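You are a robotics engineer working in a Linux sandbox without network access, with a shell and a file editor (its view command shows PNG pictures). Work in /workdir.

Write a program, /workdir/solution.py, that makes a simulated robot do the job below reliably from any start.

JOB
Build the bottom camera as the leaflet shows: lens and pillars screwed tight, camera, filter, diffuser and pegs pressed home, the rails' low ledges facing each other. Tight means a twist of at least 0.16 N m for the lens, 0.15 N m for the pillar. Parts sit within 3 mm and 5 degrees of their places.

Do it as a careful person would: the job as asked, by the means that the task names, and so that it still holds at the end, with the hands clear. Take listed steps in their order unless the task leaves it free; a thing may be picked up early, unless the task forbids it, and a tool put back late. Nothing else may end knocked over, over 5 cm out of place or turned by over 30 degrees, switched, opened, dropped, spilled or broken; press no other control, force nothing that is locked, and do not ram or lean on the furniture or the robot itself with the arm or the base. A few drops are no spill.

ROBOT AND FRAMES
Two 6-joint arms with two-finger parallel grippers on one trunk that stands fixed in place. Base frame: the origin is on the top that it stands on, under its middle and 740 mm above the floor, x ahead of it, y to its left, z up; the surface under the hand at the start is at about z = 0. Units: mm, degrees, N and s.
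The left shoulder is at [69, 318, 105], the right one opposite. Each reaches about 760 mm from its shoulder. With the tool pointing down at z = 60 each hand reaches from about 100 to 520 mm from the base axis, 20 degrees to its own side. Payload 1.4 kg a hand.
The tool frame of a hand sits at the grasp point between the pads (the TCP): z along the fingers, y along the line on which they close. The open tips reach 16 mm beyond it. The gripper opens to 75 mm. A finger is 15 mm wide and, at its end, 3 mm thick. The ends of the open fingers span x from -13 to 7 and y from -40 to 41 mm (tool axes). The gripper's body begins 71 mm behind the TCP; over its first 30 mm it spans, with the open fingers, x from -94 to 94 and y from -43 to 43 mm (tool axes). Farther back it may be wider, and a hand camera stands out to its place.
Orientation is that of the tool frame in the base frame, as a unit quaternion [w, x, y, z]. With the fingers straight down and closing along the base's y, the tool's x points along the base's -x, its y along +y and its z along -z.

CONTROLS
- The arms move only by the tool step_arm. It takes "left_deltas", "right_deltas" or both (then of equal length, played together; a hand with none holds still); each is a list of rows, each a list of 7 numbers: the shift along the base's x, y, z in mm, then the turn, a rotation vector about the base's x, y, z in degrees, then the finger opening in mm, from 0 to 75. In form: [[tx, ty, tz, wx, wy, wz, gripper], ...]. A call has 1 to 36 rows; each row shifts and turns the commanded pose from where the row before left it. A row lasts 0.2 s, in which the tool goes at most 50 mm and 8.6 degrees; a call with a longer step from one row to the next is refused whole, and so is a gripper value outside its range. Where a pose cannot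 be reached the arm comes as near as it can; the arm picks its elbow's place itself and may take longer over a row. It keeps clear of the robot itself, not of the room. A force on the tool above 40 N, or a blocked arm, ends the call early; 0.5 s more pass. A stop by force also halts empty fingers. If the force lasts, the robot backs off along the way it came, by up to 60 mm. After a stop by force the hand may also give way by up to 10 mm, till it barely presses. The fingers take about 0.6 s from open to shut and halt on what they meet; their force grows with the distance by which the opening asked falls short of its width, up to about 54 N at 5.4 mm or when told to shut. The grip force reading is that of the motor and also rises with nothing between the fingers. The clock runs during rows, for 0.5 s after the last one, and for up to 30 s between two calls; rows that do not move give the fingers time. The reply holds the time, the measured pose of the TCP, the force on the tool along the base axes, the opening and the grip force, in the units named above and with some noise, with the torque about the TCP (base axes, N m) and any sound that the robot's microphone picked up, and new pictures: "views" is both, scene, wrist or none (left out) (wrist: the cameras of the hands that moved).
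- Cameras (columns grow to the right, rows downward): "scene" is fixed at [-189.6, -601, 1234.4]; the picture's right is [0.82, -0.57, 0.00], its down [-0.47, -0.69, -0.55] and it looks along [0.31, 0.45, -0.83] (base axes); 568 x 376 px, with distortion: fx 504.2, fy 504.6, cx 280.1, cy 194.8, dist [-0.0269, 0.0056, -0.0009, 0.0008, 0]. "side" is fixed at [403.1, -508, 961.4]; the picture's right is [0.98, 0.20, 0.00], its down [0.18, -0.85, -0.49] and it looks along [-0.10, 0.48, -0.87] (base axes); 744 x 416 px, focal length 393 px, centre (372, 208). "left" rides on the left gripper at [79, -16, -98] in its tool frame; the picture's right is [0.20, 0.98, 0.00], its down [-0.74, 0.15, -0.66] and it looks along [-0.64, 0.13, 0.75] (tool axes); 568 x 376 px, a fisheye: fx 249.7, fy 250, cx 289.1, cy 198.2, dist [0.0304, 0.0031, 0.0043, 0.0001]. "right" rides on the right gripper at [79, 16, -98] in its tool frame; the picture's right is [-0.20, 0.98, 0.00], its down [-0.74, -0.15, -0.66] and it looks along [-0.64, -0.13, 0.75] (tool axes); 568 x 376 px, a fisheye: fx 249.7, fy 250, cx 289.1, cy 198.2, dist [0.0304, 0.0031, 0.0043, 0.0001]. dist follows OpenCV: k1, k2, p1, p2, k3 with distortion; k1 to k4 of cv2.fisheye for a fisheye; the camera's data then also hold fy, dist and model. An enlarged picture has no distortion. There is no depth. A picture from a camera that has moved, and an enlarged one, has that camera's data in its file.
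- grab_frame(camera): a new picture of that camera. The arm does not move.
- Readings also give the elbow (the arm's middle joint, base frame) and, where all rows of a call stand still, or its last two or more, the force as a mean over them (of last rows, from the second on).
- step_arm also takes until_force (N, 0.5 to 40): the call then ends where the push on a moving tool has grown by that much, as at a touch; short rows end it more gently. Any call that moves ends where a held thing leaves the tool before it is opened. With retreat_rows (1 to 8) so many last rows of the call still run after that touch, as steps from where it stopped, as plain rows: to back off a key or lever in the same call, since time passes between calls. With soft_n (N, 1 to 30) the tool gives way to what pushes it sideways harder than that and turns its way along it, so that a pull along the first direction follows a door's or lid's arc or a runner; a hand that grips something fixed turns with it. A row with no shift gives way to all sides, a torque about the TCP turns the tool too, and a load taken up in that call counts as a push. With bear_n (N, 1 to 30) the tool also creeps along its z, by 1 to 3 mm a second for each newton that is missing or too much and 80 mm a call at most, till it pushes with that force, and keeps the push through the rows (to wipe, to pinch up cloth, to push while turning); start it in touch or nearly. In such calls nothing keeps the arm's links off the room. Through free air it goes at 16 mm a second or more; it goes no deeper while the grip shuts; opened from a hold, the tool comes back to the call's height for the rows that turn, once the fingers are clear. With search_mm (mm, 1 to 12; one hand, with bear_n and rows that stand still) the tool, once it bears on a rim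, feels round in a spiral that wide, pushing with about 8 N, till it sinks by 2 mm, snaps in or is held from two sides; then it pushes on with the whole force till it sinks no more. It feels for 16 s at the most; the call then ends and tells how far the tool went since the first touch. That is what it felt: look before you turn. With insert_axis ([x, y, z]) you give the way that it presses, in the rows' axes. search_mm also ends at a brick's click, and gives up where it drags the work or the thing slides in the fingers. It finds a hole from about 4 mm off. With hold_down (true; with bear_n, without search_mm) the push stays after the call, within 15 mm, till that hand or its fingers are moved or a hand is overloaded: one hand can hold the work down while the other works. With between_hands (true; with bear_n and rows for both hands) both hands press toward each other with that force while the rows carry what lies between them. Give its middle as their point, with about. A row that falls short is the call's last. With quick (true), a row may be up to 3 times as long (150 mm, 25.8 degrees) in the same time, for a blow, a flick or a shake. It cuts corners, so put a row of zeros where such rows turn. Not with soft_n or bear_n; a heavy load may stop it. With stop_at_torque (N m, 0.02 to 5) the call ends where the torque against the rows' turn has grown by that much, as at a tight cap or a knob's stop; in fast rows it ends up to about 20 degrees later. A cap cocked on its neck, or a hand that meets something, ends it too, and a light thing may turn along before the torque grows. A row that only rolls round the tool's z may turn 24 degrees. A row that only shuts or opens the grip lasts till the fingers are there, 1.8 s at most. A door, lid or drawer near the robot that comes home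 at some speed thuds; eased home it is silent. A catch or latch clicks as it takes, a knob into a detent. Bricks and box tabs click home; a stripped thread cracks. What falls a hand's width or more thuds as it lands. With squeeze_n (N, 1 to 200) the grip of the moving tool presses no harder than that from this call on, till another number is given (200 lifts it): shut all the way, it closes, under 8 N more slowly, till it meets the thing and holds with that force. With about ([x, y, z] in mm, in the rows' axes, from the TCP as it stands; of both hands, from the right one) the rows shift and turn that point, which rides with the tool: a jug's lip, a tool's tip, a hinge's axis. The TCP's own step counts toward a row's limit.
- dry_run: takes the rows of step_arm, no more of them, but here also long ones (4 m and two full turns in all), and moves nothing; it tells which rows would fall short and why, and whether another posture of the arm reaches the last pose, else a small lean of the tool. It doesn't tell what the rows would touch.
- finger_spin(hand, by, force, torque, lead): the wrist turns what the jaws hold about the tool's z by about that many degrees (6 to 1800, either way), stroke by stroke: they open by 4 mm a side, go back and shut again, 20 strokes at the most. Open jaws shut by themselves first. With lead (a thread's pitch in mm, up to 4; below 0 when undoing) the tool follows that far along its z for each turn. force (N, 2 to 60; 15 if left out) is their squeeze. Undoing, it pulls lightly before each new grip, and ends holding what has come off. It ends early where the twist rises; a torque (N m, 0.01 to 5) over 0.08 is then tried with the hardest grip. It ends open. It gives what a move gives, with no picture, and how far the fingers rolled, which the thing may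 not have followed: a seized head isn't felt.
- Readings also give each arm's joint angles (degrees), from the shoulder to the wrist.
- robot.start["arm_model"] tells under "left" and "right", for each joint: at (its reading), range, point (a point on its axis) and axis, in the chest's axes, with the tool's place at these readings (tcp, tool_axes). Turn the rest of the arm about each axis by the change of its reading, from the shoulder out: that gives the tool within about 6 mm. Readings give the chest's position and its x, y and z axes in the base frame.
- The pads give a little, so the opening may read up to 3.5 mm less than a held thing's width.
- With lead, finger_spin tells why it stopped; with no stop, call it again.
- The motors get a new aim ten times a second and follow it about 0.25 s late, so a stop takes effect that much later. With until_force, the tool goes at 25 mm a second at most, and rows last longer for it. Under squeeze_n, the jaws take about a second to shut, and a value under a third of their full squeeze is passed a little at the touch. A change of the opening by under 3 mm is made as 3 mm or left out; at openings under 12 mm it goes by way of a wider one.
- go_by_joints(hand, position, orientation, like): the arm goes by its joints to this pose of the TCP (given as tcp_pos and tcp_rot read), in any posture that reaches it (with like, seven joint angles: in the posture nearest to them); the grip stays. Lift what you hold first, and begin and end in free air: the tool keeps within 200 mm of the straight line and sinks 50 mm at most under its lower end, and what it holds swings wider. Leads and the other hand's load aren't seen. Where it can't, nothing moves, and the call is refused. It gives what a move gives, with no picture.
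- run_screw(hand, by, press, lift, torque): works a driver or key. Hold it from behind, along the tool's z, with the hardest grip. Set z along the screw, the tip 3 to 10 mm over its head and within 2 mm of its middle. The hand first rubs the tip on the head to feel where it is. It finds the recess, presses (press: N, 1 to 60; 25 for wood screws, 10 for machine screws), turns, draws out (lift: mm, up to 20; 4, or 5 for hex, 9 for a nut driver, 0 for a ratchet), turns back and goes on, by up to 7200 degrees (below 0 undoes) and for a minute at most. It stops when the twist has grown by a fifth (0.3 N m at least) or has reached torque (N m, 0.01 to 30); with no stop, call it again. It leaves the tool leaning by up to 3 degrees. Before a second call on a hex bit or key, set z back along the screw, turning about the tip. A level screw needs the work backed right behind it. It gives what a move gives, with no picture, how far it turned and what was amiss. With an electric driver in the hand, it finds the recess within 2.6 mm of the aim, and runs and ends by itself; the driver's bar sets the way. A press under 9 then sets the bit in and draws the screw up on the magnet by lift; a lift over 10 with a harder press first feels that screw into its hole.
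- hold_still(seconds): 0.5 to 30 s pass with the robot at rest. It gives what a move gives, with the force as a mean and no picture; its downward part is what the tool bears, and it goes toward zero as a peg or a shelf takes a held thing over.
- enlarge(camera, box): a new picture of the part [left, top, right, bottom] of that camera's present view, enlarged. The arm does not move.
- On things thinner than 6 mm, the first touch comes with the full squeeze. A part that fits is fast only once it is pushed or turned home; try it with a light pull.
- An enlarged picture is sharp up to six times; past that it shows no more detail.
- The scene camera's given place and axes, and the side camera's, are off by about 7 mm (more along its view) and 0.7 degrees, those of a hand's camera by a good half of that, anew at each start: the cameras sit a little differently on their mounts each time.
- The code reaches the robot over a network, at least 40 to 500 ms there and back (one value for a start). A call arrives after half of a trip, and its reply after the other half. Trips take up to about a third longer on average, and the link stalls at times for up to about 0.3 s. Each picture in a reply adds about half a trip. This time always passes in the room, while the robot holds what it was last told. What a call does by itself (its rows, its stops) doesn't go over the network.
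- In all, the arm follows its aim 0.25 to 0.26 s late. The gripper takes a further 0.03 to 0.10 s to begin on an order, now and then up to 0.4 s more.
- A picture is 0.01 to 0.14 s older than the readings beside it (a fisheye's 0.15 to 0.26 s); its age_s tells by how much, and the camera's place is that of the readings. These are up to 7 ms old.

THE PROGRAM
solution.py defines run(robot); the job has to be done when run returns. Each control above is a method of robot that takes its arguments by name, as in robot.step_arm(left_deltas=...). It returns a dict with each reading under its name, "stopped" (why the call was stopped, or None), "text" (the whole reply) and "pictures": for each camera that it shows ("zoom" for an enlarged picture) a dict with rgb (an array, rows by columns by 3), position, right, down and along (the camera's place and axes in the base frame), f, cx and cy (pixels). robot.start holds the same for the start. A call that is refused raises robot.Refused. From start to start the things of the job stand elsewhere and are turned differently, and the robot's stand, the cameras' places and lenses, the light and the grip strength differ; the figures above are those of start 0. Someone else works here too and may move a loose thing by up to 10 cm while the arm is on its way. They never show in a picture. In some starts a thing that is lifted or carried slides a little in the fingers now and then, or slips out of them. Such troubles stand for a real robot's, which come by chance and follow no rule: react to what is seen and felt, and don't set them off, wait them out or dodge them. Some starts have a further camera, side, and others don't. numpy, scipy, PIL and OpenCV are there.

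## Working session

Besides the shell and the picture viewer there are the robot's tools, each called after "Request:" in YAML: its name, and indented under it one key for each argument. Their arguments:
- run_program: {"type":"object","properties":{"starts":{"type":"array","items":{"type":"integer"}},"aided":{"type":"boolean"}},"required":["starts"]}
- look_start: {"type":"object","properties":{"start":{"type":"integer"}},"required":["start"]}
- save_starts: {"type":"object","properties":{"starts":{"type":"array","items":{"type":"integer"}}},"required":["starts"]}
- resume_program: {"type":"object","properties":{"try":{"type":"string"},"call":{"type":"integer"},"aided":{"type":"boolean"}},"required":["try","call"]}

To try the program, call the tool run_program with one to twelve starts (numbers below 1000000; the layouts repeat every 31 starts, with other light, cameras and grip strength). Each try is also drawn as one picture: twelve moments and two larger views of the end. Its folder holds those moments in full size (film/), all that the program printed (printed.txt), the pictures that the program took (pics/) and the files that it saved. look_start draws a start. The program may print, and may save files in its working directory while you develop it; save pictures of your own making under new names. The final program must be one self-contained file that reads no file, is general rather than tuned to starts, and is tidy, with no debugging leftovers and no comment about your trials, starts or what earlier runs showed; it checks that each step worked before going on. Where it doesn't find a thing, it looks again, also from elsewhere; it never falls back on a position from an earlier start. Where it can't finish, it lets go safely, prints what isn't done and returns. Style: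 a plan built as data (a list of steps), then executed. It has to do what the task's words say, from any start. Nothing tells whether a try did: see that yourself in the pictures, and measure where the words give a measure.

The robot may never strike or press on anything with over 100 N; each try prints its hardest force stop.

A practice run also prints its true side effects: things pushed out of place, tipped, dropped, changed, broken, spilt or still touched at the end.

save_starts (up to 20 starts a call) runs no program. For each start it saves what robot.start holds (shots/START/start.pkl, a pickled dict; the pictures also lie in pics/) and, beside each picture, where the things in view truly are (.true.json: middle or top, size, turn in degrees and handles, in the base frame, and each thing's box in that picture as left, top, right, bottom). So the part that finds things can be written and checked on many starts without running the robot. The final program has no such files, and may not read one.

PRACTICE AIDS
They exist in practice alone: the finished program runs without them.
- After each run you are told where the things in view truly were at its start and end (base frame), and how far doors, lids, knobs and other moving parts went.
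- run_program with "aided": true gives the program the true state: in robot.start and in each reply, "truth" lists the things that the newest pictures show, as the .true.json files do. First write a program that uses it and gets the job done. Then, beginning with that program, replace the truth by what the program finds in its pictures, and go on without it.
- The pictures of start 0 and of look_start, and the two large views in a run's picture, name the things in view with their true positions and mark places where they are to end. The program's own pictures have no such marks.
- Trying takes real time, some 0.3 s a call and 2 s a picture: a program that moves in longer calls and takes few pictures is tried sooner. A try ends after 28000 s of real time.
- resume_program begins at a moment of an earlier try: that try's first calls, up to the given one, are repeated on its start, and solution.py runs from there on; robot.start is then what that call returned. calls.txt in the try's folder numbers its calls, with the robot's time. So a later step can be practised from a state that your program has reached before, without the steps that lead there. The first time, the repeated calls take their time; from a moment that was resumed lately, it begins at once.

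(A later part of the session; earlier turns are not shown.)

View /workdir/pics/m.png

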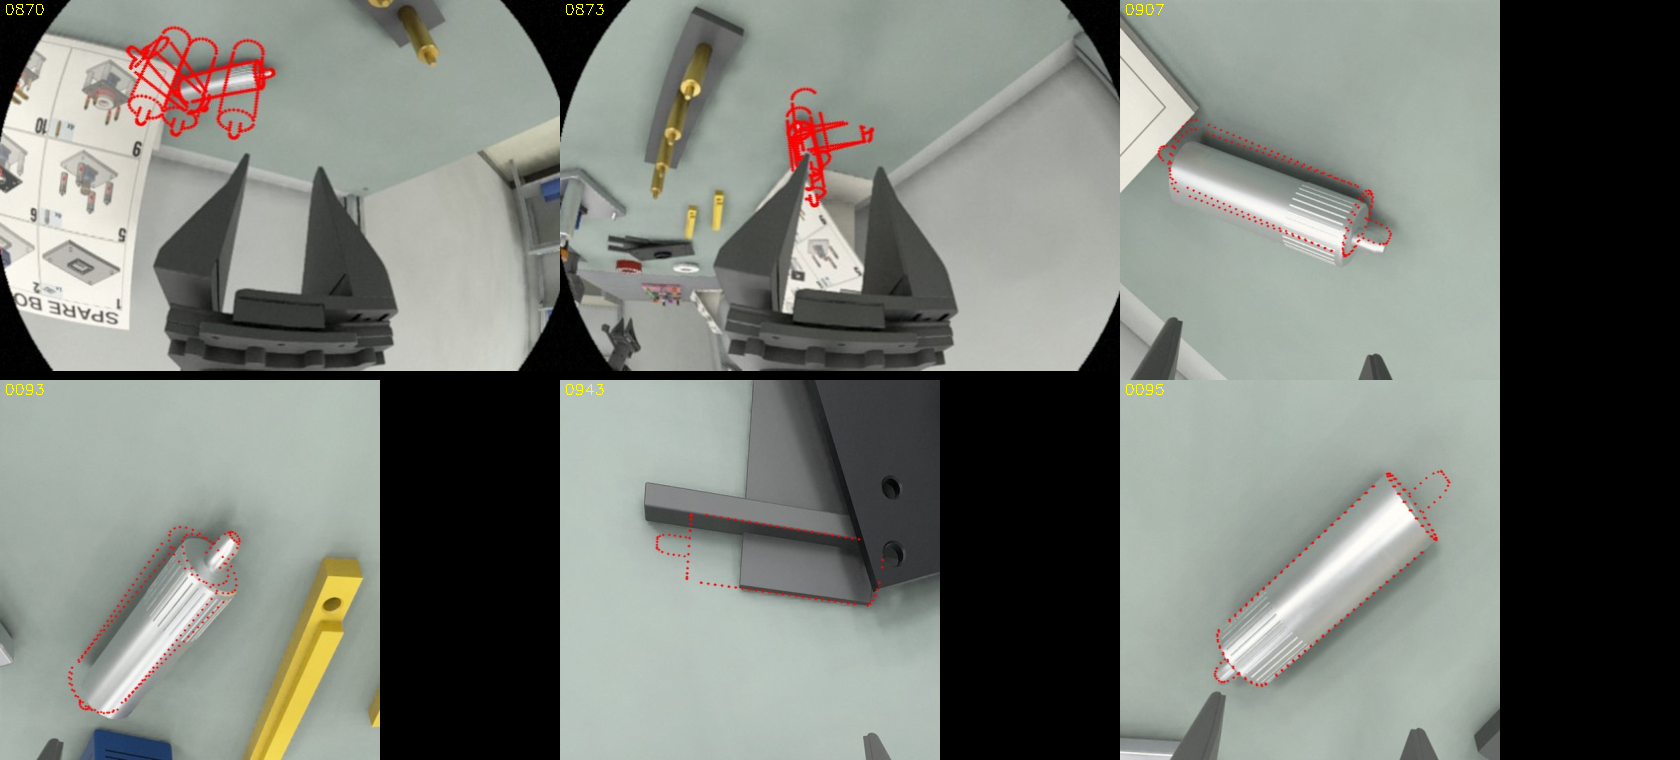

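```bash
cd /workdir; ls; ls dev dev/src runs | head -120; wc -l dev/src/*
```

```text
__pycache__
dev
lay.py
mont.py
pics
runs
shots
solution.py
start0
dev:
L.sh
__pycache__
build.py
cal2.py
cal3.py
cal4.py
cal5.py
cal6.py
calan.py
dbg.py
e1.py
ex.py
exp25.py
exp28.py
fing.py
fing2.py
geo.py
kin.py
main.py
mv.py
plot.py
shp.py
src
sub.py
sv.py
sv2.py
sv3.py
t1.py
t2.py
t3.py
t4.py
t5.py
t6.py
vis.py

dev/src:
1_geo.py
2_shape.py
3_vision.py
4_arm.py
5_parts.py
6_world.py
70_route.py
75_find.py
8_hand.py
90_mount.py

runs:
002_start0
003_start2
003_start6
003_start9
004_start0
005_start0
005_start7
006_start0
007_start0
008_start0
009_start0
010_start0
011_start0
012_start0
013_start0
014_start0
015_start0
016_start0
017_start0
018_start0
019_start0
020_start0
021_start0
022_start0
023_start0
024_start0
025_start0
026_start0
027_start0
028_start0
029_start0
029_start1
029_start2
029_start3
029_start4
029_start5
029_start6
029_start7
030_start1
030_start11
030_start13
030_start4
031_start1
031_start11
031_start3
031_start5
032_start1
033_start1
034_start0
034_start1
034_start2
034_start3
   93 dev/src/1_geo.py
  322 dev/src/2_shape.py
  230 dev/src/3_vision.py
  245 dev/src/4_arm.py
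  121 dev/src/5_parts.py
  269 dev/src/6_world.py
   87 dev/src/70_route.py
  233 dev/src/75_find.py
   88 dev/src/8_hand.py
  260 dev/src/90_mount.py
 1948 total
```

```bash
cd /workdir/dev/src; cat 1_geo* 2_shape* 3_vision*
```

```text
"""Builds the bottom camera with two arms, guided by the cameras on their hands.

One Kalman filter holds the errors of both arms and the pose of every part; it is fed by fitting
the edges of part models to pictures. A planner picks hand, grasp and path, and sets a part down
on the way where it has to be turned or passed to the other hand. PLAN lists the steps.
Units are mm, degrees, N and s; poses are 4x4 matrices in the robot's base frame.
"""
import itertools
import re
from contextlib import contextmanager, suppress
from dataclasses import dataclass

import cv2
import numpy as np
from numpy.linalg import inv, norm
from scipy.spatial.transform import Rotation

EX, EY, EZ = np.eye(3)
CORNERS = [(1, 1), (1, -1), (-1, -1), (-1, 1)]
RANDOM = np.random.default_rng(0)


class Trouble(Exception):
    """An action did not have the effect that it should have had."""


# ---------------------------------------------------------------- rigid motions

def pose(shift=(0, 0, 0), turn=(0, 0, 0)):
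    """Pose(s) from a shift and a rotation vector."""
    shift, turn = np.broadcast_arrays(np.asarray(shift, float), np.asarray(turn, float))
    T = np.zeros(shift.shape[:-1] + (4, 4))
    R = Rotation.from_rotvec(turn.reshape(-1, 3).copy(), degrees=True).as_matrix()
    T[..., :3, :3], T[..., :3, 3], T[..., 3, 3] = R.reshape(shift.shape + (3,)), shift, 1
    return T


def turned(axis, angle):
    return pose(turn=np.multiply.outer(angle, axis))


def raised(T, height):
    return pose(np.multiply.outer(height, EZ)) @ T


def motion(d):
    return pose(d[..., :3], d[..., 3:])


def twist(T):
    """The inverse of motion()."""
    return np.r_[T[:3, 3], Rotation.from_matrix(T[:3, :3]).as_rotvec(degrees=True)]


def difference(A, B):
    """Shift and turn, in the outer axes, that lead from B to A."""
    return np.r_[A[:3, 3] - B[:3, 3], twist(A @ inv(B))[3:]]


def nudged(T, d):
    """The inverse of difference()."""
    return pose(T[:3, 3] + d[..., :3], d[..., 3:]) @ pose(-T[:3, 3]) @ T


def apply(T, points):
    if T.ndim == 2:
        return points @ T[:3, :3].T + T[:3, 3]
    return points @ T[:, :3, :3].transpose(0, 2, 1) + T[:, None, :3, 3]


def adjoint(T):
    """Maps a small motion of frame T to the same motion of the outer frame."""
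    A = np.zeros((6, 6))
    A[:3, :3] = A[3:, 3:] = T[:3, :3]
    A[:3, 3:] = np.radians(np.cross(T[:3, 3], T[:3, :3].T).T)
    return A


def from_axes(origin, *axes):
    T = pose(origin)
    T[:3, :3] = Rotation.from_matrix(np.transpose(axes)).as_matrix()
    return T


def lean(T):
    """Angle between a pose's z axis and the outer z axis."""
    return np.degrees(np.arccos(np.clip(T[..., 2, 2], -1, 1)))


def unit(v):
    return v / (norm(v, axis=-1, keepdims=True) + 1e-12)


# ---------------------------------------------------------------- shapes

class Shape:
    """Solids, for clearance and for what hides what, and edges, for fitting to pictures.

    An edge sample holds a point, its direction, the normals and widths of the two faces that
    meet there, its rounding, and whether it also shows when it is not part of the outline."""

    def __init__(self):
        self.solids, self.samples, self.cones = [], np.zeros((0, 16)), []

    def edge(self, points, along, a, b, rounding=0, widths=(99, 99), crease=True):
        columns = [np.broadcast_to(v, (len(points), len(np.atleast_2d(v)[0])))
                   for v in (points, along, a, b, (rounding, *widths, crease))]
        self.samples = np.vstack([self.samples, np.hstack(columns)])

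    def line(self, start, end, a, b, spacing=5, **options):
        span = np.subtract(end, start)
        count = int(np.clip(norm(span) / spacing, 3, 24))
        points = start + np.outer((np.arange(count) + 0.5) / count * 0.92 + 0.04, span)
        self.edge(points, unit(span), a, b, **options)

    def rim(self, centre, radius, a, b, rounding=0, **options):
        """A circular edge; the normals a and b are given as (outward, upward)."""
        count = int(np.clip(2 * radius, 12, 56))
        out = turned(EZ, (np.arange(count) + 0.5) * 360 / count)[:, :3, 0]
        a, b = out * a[0] + EZ * a[1], out * b[0] + EZ * b[1]
        points = centre + radius * out - rounding * (a + b)
        self.edge(points, np.cross(EZ, out), a, b, rounding, **options)

    def solid(self, low, high, is_round=False, bore=0):
        centre, half = np.add(high, low) / 2, np.subtract(high, low) / 2
        self.solids.append((centre, half, is_round, bore))
        return self

    def box(self, low, high, rounding=0, crease=True):
        self.solid(np.add(low, 0.3 * rounding), np.subtract(high, 0.3 * rounding))
        centre, half, axes = np.add(high, low) / 2, np.subtract(high, low) / 2, np.eye(3)
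        for i, (a, b) in itertools.product(range(3), CORNERS):
            j, k = (i + 1) % 3, (i + 2) % 3
            middle = centre + (a * axes[j] + b * axes[k]) * (half - rounding)
            reach = axes[i] * (half - rounding)
            self.line(middle - reach, middle + reach, a * axes[j], b * axes[k], rounding=rounding,
                      widths=(2 * half[k], 2 * half[j]), crease=crease)

    def cylinder(self, radius, z0, z1, at=(0, 0), top_radius=None, bore=0, ends=(-1, 1), **options):
        """A cylinder, cone or tube along z; ends tells which of its rims can be seen."""
        radii = {-1: radius, 1: top_radius or radius}
        rounding = options.get("rounding", 0)
        half = min(radii.values()) - 0.3 * rounding
        self.solid((*np.subtract(at, half), z0), (*np.add(at, half), z1 - 0.3 * rounding), True, bore)
        for end in ends:
            centre, widths = (*at, z1 if end > 0 else z0), (z1 - z0, radii[end] - bore)
            self.rim(centre, radii[end], (1, 0), (0, end), widths=widths, **options)
            if bore:
                self.rim(centre, bore, (-1, 0), (0, end), widths=widths)
        self.cones.append((at, radius, radii[1], z0 + rounding, z1 - rounding))

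    def bounds(self):
        """Centre and radius of a ball that holds the shape."""
        ends = np.array([c + s * half for c, half, _, _ in self.solids for s in (-1, 1)])
        return (ends.max(0) + ends.min(0)) / 2, norm(np.ptp(ends, axis=0)) / 2

    def corners(self):
        signs = np.array(list(itertools.product((-1, 1), repeat=3)))
        return np.vstack([centre + signs * half for centre, half, _, _ in self.solids])

    def edges(self, eye, focal):
        """Points and directions of the edges that show from eye."""
        points, along, a, b = (self.samples[:, i:i + 3] for i in (0, 3, 6, 9))
        rounding, width_a, width_b, crease = self.samples[:, 12:].T
        sight, distance = unit(eye - points), norm(eye - points, axis=1)
        face_a, face_b = (a * sight).sum(1), (b * sight).sum(1)
        outline = face_a * face_b < 0
        across = unit(np.cross(sight, along))
        across *= np.sign((across * (a + b)).sum(1))[:, None]
        points = points + rounding[:, None] * np.where(outline[:, None], across, unit(a + b))
        distinct = np.minimum(face_a * width_a, face_b * width_b) * focal / distance > 3
        shown = outline | (distinct & (crease > 0))
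        points, along = [points[shown]], [along[shown]]
        for at, r0, r1, z0, z1 in self.cones:
            offset, slope = eye[:2] - at, (r1 - r0) / (z1 - z0)
            cosine = (r0 + (eye[2] - z0) * slope) / norm(offset)
            count = int(np.clip((z1 - z0) / 2.5, 2, 24))
            rise = (z1 - z0) * ((np.arange(count) + 0.5) / count * 0.9 + 0.05)
            for side in (-1, 1) if abs(cosine) < 1 else ():
                angle = np.arctan2(offset[1], offset[0]) + side * np.arccos(cosine)
                out = np.array([np.cos(angle), np.sin(angle), 0])
                points.append((*at, z0) + r0 * out + np.outer(rise, EZ + slope * out))
                along.append(np.tile(EZ + slope * out, (count, 1)))
        points, along = np.vstack(points), np.vstack(along)
        shown = ~self.hides(eye, points)
        return points[shown], along[shown]

    def hides(self, eye, points, margin=-0.15):
        """Which points lie behind the shape, grown by margin, as seen from eye."""
        rays = points - eye + 1e-9
        hidden = np.zeros(len(points), bool)
        for centre, half, is_round, bore in self.solids:
            start = eye - centre
            low, high = (-half - margin - start) / rays, (half + margin - start) / rays
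            enter = np.minimum(low, high).max(1).clip(0)
            leave = np.maximum(low, high).min(1).clip(None, 1)
            if is_round:
                square = (rays[:, :2] ** 2).sum(1)
                nearest = -rays[:, :2] @ start[:2] / square
                miss = start[:2] @ start[:2] / square - nearest ** 2
                outer, inner = (np.sqrt((r * r / square - miss).clip(0))
                                for r in (half[0] + margin, max(bore - margin, 0)))
                enter, leave = np.maximum(enter, nearest - outer), np.minimum(leave, nearest + outer)
                leave[(enter > nearest - inner) & (leave < nearest + inner)] = -1
            hidden |= enter < leave
        return hidden

    def centroid(self):
        return np.average([solid[0] for solid in self.solids], 0, [solid[1].prod() for solid in self.solids])

    def scatter(self):
        """Random points within the shape."""
        points = []
        for centre, half, is_round, bore in self.solids:
            inner = RANDOM.uniform(-1, 1, (int(half.prod() / 8) + 1, 3)) * np.maximum(half - 1.5, 0.1)
            radius = norm(inner[:, :2], axis=1)
            points.append(centre + (inner[(radius < half[0] - 1.5) & (radius > bore)] if is_round else inner))
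        return RANDOM.permutation(np.vstack(points))[:1000]

    def balls(self):
        """Rows of centre and radius that roughly fill the shape."""
        rows = []
        for centre, half, is_round, _ in self.solids:
            radius = min(half.min(), 13)
            steps = [np.linspace(radius - h, h - radius, int((h - radius) / 6 + 1.9)) for h in half]
            grid = np.array(list(itertools.product(*steps)))
            if is_round:
                grid = grid[norm(grid[:, :2], axis=1) <= half[0] - radius + 3]
            rows.append(np.c_[centre + grid, np.full(len(grid), radius)])
        return np.vstack(rows)


class Fingers(Shape):
    """The gripper at one opening, in the tool frame."""

    # A finger's cross-sections: z, least x, greatest x, thickness.
    SECTIONS = np.array([(-71, -92, 14, 25), (-54, -88, 11, 25), (-40, -55, 10, 18),
                         (-15, -29, 8, 8), (0, -18, 7, 5), (14, -5, 7, 3)], float)
    OUTER = np.array([(6.24, 3.0, 13.3), (6.41, 7.56, -13.13), (6.51, 23.65, -51.94)])
    INNER = np.array([(6.8, -0.08, 13.95), (-4.61, -0.04, 14.29), (-17.49, 0, 0.35)])
    # Balls round the gripper's body and the wrist.
    BODY = np.array([(x, y, -84, 17) for x in (-80, -54, -28, -2) for y in (-30, 0, 30)]
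                    + [(-44, 0, z, 38) for z in (-115, -140, -166)] + [(25, 0, -125, 15)], float)

    def __init__(self, opening):
        super().__init__()
        self.opening = opening
        self.solid((-20, -opening / 2 - 20, -50), (10, opening / 2 + 20, 14))

    def edges(self, eye, focal):
        points, along = [], []
        for side in (-1, 1):
            inner_shows = side * eye[1] < self.opening / 2 - 3
            for corners in (self.OUTER, self.INNER)[:1 + inner_shows]:
                corners = (corners + EY * self.opening / 2) * (1, side, 1)
                for start, end in zip(corners, corners[1:]):
                    points.append(start + np.outer(np.linspace(0.08, 0.85, 14), end - start))
                    along.append(np.tile(unit(end - start), (14, 1)))
        return np.vstack(points), np.vstack(along)

    def hides(self, eye, points, margin=0.7):
        z = np.arange(-70, 14.1, 3)
        least, greatest, thickness = (np.interp(z, *self.SECTIONS[:, [0, i]].T) for i in (1, 2, 3))
        rays = points - eye
        share = (z - eye[2]) / np.maximum(rays[:, 2:], 1e-3)
        x, y = eye[0] + share * rays[:, :1], eye[1] + share * rays[:, 1:2]
        depth = np.abs(y) - self.opening / 2
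        finger = (x > least - margin) & (x < greatest + margin) \
            & (depth > -margin) & (depth < thickness + margin)
        body = (z < -58) & (x < 10) & (np.abs(y) < 75)
        return ((finger | body) & (share < 1)).any(1)

    def balls(self):
        rows = []
        for z in (14, 7, 0, -8, -17, -28, -40, -54, -68):
            least, greatest, thickness = (np.interp(z, *self.SECTIONS[:, [0, i]].T) for i in (1, 2, 3))
            radius = thickness / 2
            for x in np.linspace(least + radius, greatest - radius, 3 if z > -10 else 4):
                rows.append((x, radius, z, radius))
        rows = np.array(rows + [(x, y, -56, 4) for x in (-93, 11) for y in (4, 26)]) + (0, self.opening / 2, 0, 0)
        return np.vstack([rows, rows * (1, -1, 1, 1)])


def base_shape():
    shape = Shape()
    shape.box((-88, -70, 0), (88, 70, 14), rounding=1.4, crease=False)
    for a, b in CORNERS:
        shape.cylinder(4, 14, 25.7, (72.2 * a, 54.2 * b), ends=(1,))
    inner, outer, top = 22.65, 28.25, 23.2
    for side in turned(EZ, [0, 90, 180, 270]):
        out, across = side[:3, 0], side[:3, 1]
        ends = apply(side, np.array([(inner, -outer, 14), (outer, outer, top)]))
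        shape.solid(ends.min(0), ends.max(0))
        for reach, normal in ((outer, out), (inner, -out)):
            for z, widths in ((14, (99, 99)), (top, (9, 5.6))):
                middle = out * reach + z * EZ
                shape.line(middle - across * reach, middle + across * reach, normal, EZ, widths=widths)
    return shape


def camera_shape():
    shape = Shape()
    shape.box((-22, -22, 0), (22, 22, 40), rounding=2, crease=False)
    shape.cylinder(17, 40, 45, bore=12.9, ends=(1,))
    shape.rim((0, 0, 40), 17, (1, 0), (0, 1))
    return shape


def lens_shape():
    shape = Shape()
    shape.cylinder(12, 0, 4, ends=(-1,))
    shape.cylinder(17, 4, 40)
    shape.cylinder(14.8, 40, 48, ends=(1,))
    for z in (20.8, 22.1):
        shape.rim((0, 0, z), 17, (1, 0), (1, 0))
    shape.rim((0, 0, 48), 12, (0, 1), (0, 1))
    return shape


def filter_shape():
    shape = Shape()
    shape.cylinder(19, 0, 12, rounding=1, crease=False)
    shape.rim((0, 0, 12), 15, (0, 1), (0, 1))
    return shape


def pillar_shape():
    shape = Shape()
    shape.cylinder(13, 0, 80, rounding=0.7)
    shape.cylinder(3.6, 80, 90, ends=())
    shape.cylinder(3.6, 90, 93, top_radius=2.2, ends=(1,))
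    return shape


def plate_shape():
    shape = Shape()
    shape.box((-84, -66, 0), (84, 66, 6))
    shape.cylinder(25, 6, 16, bore=21.3, ends=(1,))
    shape.rim((0, 0, 6), 25, (1, 0), (0, 1))
    for a, b in CORNERS:
        shape.rim((72 * a, 54 * b, 6), 4.6, (-1, 0), (0, 1))
        shape.rim((64 * a, 28 * b, 6), 4.4, (-1, 0), (0, 1))
    return shape


def light_shape():
    shape = Shape()
    shape.cylinder(46, 0, 28, bore=26.2)
    return shape


def diffuser_shape():
    shape = Shape()
    shape.cylinder(25.5, 0, 8, bore=21.5, ends=(-1,))
    shape.cylinder(46, 8, 16, bore=21.5)
    return shape


def peg_shape():
    shape = Shape()
    shape.cylinder(3.6, 0, 8, ends=())
    shape.cylinder(7, 8, 58, rounding=0.6, crease=False)
    shape.cylinder(3, 58, 63.6, ends=())
    shape.cylinder(3, 63.6, 67, top_radius=1.6, ends=(1,), crease=False)
    return shape


def rail_shape():
    shape = Shape()
    shape.box((-78, -7, 0), (78, 7, 10))
    shape.box((-56, -2.5, 10), (56, 7, 16))
    for x in (-64, 64):
        shape.rim((x, 0, 10), 3.4, (-1, 0), (0, 1))
    return shape


def holder_shape():
    shape = Shape()
    shape.box((-101, -22.3, 0), (101, 22.3, 13.5), crease=False)
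    return shape


class Obstacles:
    """The table and a set of posed shapes, asked for their distance from balls."""

    FAR = 30.0

    def __init__(self, posed_shapes, bench):
        self.solids, self.bench, boxes = [], bench, []
        for T, shape in posed_shapes:
            for centre, half, is_round, bore in shape.solids:
                frame = T @ pose(centre)
                self.solids.append((inv(frame).astype(np.float32), half, is_round, bore))
                boxes.append(frame[:3, 3] + np.outer((-1, 1), np.abs(frame[:3, :3]) @ half))
        self.low, self.high = np.array(boxes).transpose(1, 0, 2)

    def gaps(self, points, radii, floor=0):
        """For each row of balls, the least gap between them and anything."""
        gaps = np.minimum(self.FAR, (points[..., 2] - radii - floor).min(1))
        points, reach = points.astype(np.float32), radii.max() + self.FAR
        low, high = points.min(1)[:, None] - reach, points.max(1)[:, None] + reach
        near = ((self.low < high) & (self.high > low)).all(2)
        for i in np.flatnonzero(near.any(0)):
            to_local, half, is_round, bore = self.solids[i]
            x, y, z = np.abs(apply(to_local, points[near[:, i]])).transpose(2, 0, 1)
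            if is_round:
                radius = np.hypot(x, y)
                side = np.maximum(radius - half[0], bore - radius)
            else:
                side = np.maximum(x - half[0], y - half[1])
            gap = (np.maximum(side, z - half[2]) - radii).min(1)
            gaps[near[:, i]] = np.minimum(gaps[near[:, i]], gap)
        return gaps


# ---------------------------------------------------------------- estimation

class Unknown:
    """Six numbers of the filter's state: a pose within a parent, or six joint offsets."""

    def __init__(self, state, value, sigma, parent=None):
        self.state, self.value, self.parent = state, value, parent
        self.index = slice(len(state.covariance), len(state.covariance) + 6)
        state.unknowns.append(self)
        state.covariance = np.pad(state.covariance, (0, 6))
        self.loosen(sigma)

    def spread(self, sigma):
        """The covariance that goes with six standard deviations."""
        return np.diag(np.square(sigma))

    def loosen(self, sigma, keep=1):
        """Keeps a share of the present uncertainty and adds to it."""
        covariance = self.state.covariance
        covariance[self.index] *= keep
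        covariance[:, self.index] *= keep
        covariance[self.index, self.index] += self.spread(sigma)

    def reset(self, value, sigma, parent=None):
        self.value, self.parent = value, parent
        self.loosen(sigma, 0)

    def nudge(self, d):
        self.value = self.value + d if self.value.ndim == 1 else nudged(self.value, d)

    @property
    def pose(self):
        return self.parent.pose @ self.value if self.parent else self.value

    def jacobian(self):
        """How the state moves this frame, as a motion of the base frame."""
        outer = self.parent.pose if self.parent else np.eye(4)
        J = self.parent.jacobian() if self.parent else np.zeros((6, len(self.state.covariance)))
        J[:, self.index] += adjoint(outer @ pose(self.value[:3, 3]))
        return J


class State:
    """An error-state Kalman filter."""

    def __init__(self):
        self.unknowns, self.covariance = [], np.zeros((0, 0))

    @contextmanager
    def undone(self):
        """Whatever is added or learnt within this block is forgotten after it."""
        unknowns, covariance = [(each, each.value) for each in self.unknowns], self.covariance.copy()
        yield
        self.unknowns, self.covariance = [each for each, _ in unknowns], covariance
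        for each, value in unknowns:
            each.value = value

    def relative(self, camera, part):
        """A part's pose in a camera, with Jacobian and covariance in the part's own axes."""
        J = adjoint(inv(part.pose)) @ (part.jacobian() - camera.jacobian())
        return inv(camera.pose) @ part.pose, J, J @ self.covariance @ J.T

    def update(self, J, information, pull, noise):
        """Takes in the likelihood exp(pull.d - d.information.d / 2), blurred by noise, of d = J x."""
        blur = inv(np.eye(6) + information @ noise)
        information, pull, cross = blur @ information, blur @ pull, self.covariance @ J.T
        gain = cross @ inv(np.eye(6) + information @ J @ cross)
        self.covariance -= gain @ information @ cross.T
        self.covariance = (self.covariance + self.covariance.T) / 2
        change = gain @ pull
        for unknown in self.unknowns:
            unknown.nudge(change[unknown.index])


@dataclass
class Fit:
    """A shape's pose in a camera, as its edges in one picture tell it."""
    pose: np.ndarray
    points: np.ndarray  # the shape's edge points that are in view
    hits: np.ndarray    # from 0 to 1: how well each of them lies on an edge in the picture
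    share: float        # what share of all its edge points they are
    information: np.ndarray
    pull: np.ndarray
    surprise: float     # squared distance from the expected pose, in standard deviations

    @property
    def quality(self):
        return self.hits.mean()

    def evidence(self, rival):
        """What the edge points that a rival fit doesn't share say for this one, or against it."""
        own = norm(self.points[:, None] - rival.points, axis=2).min(1) > 3.3
        return (self.hits[own] - 0.45).sum()


def contrast(gradient):
    grey = gradient.mean(-1, keepdims=True)
    return np.sqrt(grey[..., 0] ** 2 + 3 * ((gradient - grey) ** 2).sum(-1))


class View:
    """One picture of a hand's camera, whole (fisheye) or enlarged (pinhole)."""

    def __init__(self, picture):
        self.rgb, self.maps = picture["rgb"], {}
        self.size = np.array(self.rgb.shape[1::-1])
        self.focal = np.array([picture["f"], picture.get("fy", picture["f"])])
        self.centre = np.array([picture["cx"], picture["cy"]])
        self.fisheye = picture["dist"] if picture.get("model") == "fisheye" else None
        self.read_pose = from_axes(*(picture[key] for key in ("position", "right", "down", "along")))
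        self.image = cv2.GaussianBlur(np.sqrt(self.rgb.astype(np.float32) * 160 + 400), (0, 0), 0.8)

    def pixels(self, points):
        if self.fisheye is None:
            return points[..., :2] / np.maximum(points[..., 2:], 1e-3) * self.focal + self.centre
        angle = np.arctan2(norm(points[..., :2], axis=-1), points[..., 2])
        bent = angle * np.polyval([*self.fisheye[::-1], 1], angle ** 2)
        return unit(points[..., :2]) * bent[..., None] * self.focal + self.centre

    def rays(self, uv):
        """The inverse of pixels()."""
        flat, angles = (uv - self.centre) / self.focal, np.linspace(0, 1.5, 60)
        if self.fisheye is None:
            return unit(np.c_[flat, np.ones(len(flat))])
        angle = np.interp(norm(flat, axis=-1), angles * np.polyval([*self.fisheye[::-1], 1], angles ** 2), angles)
        return np.concatenate([unit(flat) * np.sin(angle)[..., None], np.cos(angle)[..., None]], -1)

    def shows(self, points, border=4):
        uv = self.pixels(points)
        return (unit(points)[..., 2] > 0.45) & ((uv > border) & (uv < self.size - 1 - border)).all(-1)

    def project_edges(self, T, points, along):
        """Pixels and pixel normals of edge points."""
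        uv = self.pixels(apply(T, points))
        tangent = unit(self.pixels(apply(T, points + 0.1 * along)) - uv)
        return uv, tangent[..., ::-1] * (1, -1)

    def edge_jacobian(self, T, points, uv, normals):
        moved = self.pixels(apply(T @ motion(0.01 * np.eye(6)), points))
        return ((moved - uv) * normals).sum(-1).T / 0.01

    def edges_across(self, uv, normals, reach):
        """Offsets and strengths of the three clearest picture edges along each normal."""
        steps = np.arange(-reach - 2, reach + 3)
        lines = uv[:, None] + steps[:, None] * normals[:, None]
        sideways = normals[:, None, ::-1] * (1, -1)
        profile = sum(cv2.remap(self.image, (lines + k * sideways).astype(np.float32), None,
                                cv2.INTER_LINEAR, borderMode=cv2.BORDER_REPLICATE) for k in (-2, 0, 2))
        slope = contrast((profile[:, 2:] - profile[:, :-2]) / 6)
        before, here, after = slope[:, :-2], slope[:, 1:-1], slope[:, 2:]
        strength = np.where((here >= before) & (here > after) & (here > 1.2), here, 0)
        offset = steps[2:-2] + (before - after) / np.minimum(before - 2 * here + after, -1e-6) / 2
        best = np.argsort(-strength, axis=1)[:, :3]
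        return (np.take_along_axis(np.where(strength > 0, offset, 1e3), best, 1),
                np.take_along_axis(strength, best, 1))

    def edge_maps(self, scale):
        """Blurred maps of the edges of eight directions, in a picture scaled down."""
        if scale in self.maps:
            return self.maps[scale]
        image = cv2.resize(self.image, None, fx=scale, fy=scale, interpolation=cv2.INTER_AREA)
        dx, dy = cv2.Sobel(image, -1, 1, 0) / 8, cv2.Sobel(image, -1, 0, 1) / 8
        slopes = [contrast(dx * np.cos(a) + dy * np.sin(a)) for a in np.arange(8) * np.pi / 8]
        maps = np.array([np.clip((slopes[k] - slopes[k - 4] - 1) / 6, 0, 1) for k in range(8)], np.float32)
        maps = np.array([cv2.GaussianBlur(m, (0, 0), 1.2) for m in maps])
        maps[:, [0, -1]] = maps[:, :, [0, -1]] = 0
        self.maps[scale] = maps
        return maps

    def search(self, T, covariance, points, along, spread):
        """A few poses near T that put the edge points on picture edges; a random search."""
        scale = 2 ** min(0, round(2 * np.log2(max(5 / spread, 0.7 * norm(T[:3, 3]) / self.focal[0]))) / 2)
        maps, root = self.edge_maps(scale), np.linalg.cholesky(covariance)
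        pick = RANDOM.permutation(len(points))[:70]
        best = np.zeros((1, 6))
        for count, width in ((1200, 1.2), (700, 0.4), (400, 0.15)):
            tried = best[RANDOM.integers(len(best), size=count)] + width * RANDOM.normal(size=(count, 6))
            tried[:len(best)] = best
            uv, normals = self.project_edges(T @ motion(tried @ root.T), points[pick], along[pick])
            direction = np.round(np.arctan2(normals[..., 1], normals[..., 0]) * 8 / np.pi).astype(int) % 8
            u, v = ((uv + 0.5) * scale).astype(int).clip(0, np.array(maps.shape[:0:-1]) - 1).transpose(2, 0, 1)
            score = maps[direction, v, u].mean(1) - 0.001 * (tried ** 2).sum(1)
            best = tried[np.argsort(-score)[:20]]
        return list(T @ motion(best[[0, 2, 8]] @ root.T)), 2.5 / scale

    def fit(self, shape, expected, covariance, hidden):
        """Fits a shape near an expected pose; hidden() masks points that other things cover."""
        def visible(T):
            points, along = shape.edges(inv(T)[:3, 3], self.focal[0])
            shown = self.shows(apply(T, points))
            shown[shown] = ~hidden(apply(T, points[shown]))
            return points[shown], along[shown], shown.mean()

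        def refine(T, reach):
            for reach in np.ceil([reach + tolerance, reach / 2 + tolerance, 2 + tolerance]).astype(int):
                points, along, share = visible(T)
                if len(points) < 12:
                    return None
                uv, normals = self.project_edges(T, points, along)
                offsets, strengths = self.edges_across(uv, normals, reach)
                J, so_far = self.edge_jacobian(T, points, uv, normals), twist(inv(expected) @ T)
                d, rows = np.zeros(6), np.arange(len(points))
                for width in np.geomspace(reach, max(reach / 4, tolerance), 5):
                    misses = (offsets - (J @ d)[:, None]) / width
                    weights = np.minimum(strengths / 6, 1) / (1 + misses ** 2) ** 2
                    chosen = weights.argmax(1)
                    weight, offset = weights[rows, chosen] / width ** 2, offsets[rows, chosen]
                    information, pull = J.T @ (J * weight[:, None]), J.T @ (weight * offset)
                    d = np.linalg.solve(information + prior, pull - prior @ so_far)
                T = T @ motion(d)
            on_edge = np.abs(offsets - (J @ d)[:, None]) < tolerance
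            hits = (on_edge * np.minimum(strengths / 3, 1)).max(1)
            return Fit(T, apply(T, points), hits, share, information, pull + information @ so_far,
                       (so_far + d) @ prior @ (so_far + d))

        points, along, _ = visible(expected)
        if len(points) < 12:
            return None
        covariance = covariance + 0.01 * np.eye(6)
        prior = inv(covariance)
        tolerance = 0.6 + 0.12 * self.focal[0] / norm(expected[:3, 3])
        J = self.edge_jacobian(expected, points, *self.project_edges(expected, points, along))
        spread = np.sqrt(((J @ covariance) * J).sum(1).mean())
        fits = [refine(expected, min(2.5 * spread, 10))]
        if spread > 2.5:
            starts, reach = self.search(expected, covariance, points, along, spread)
            fits += [refine(T, reach) for T in starts]
        return max(filter(None, fits), key=lambda fit: fit.quality - 0.002 * fit.surprise, default=None)
```

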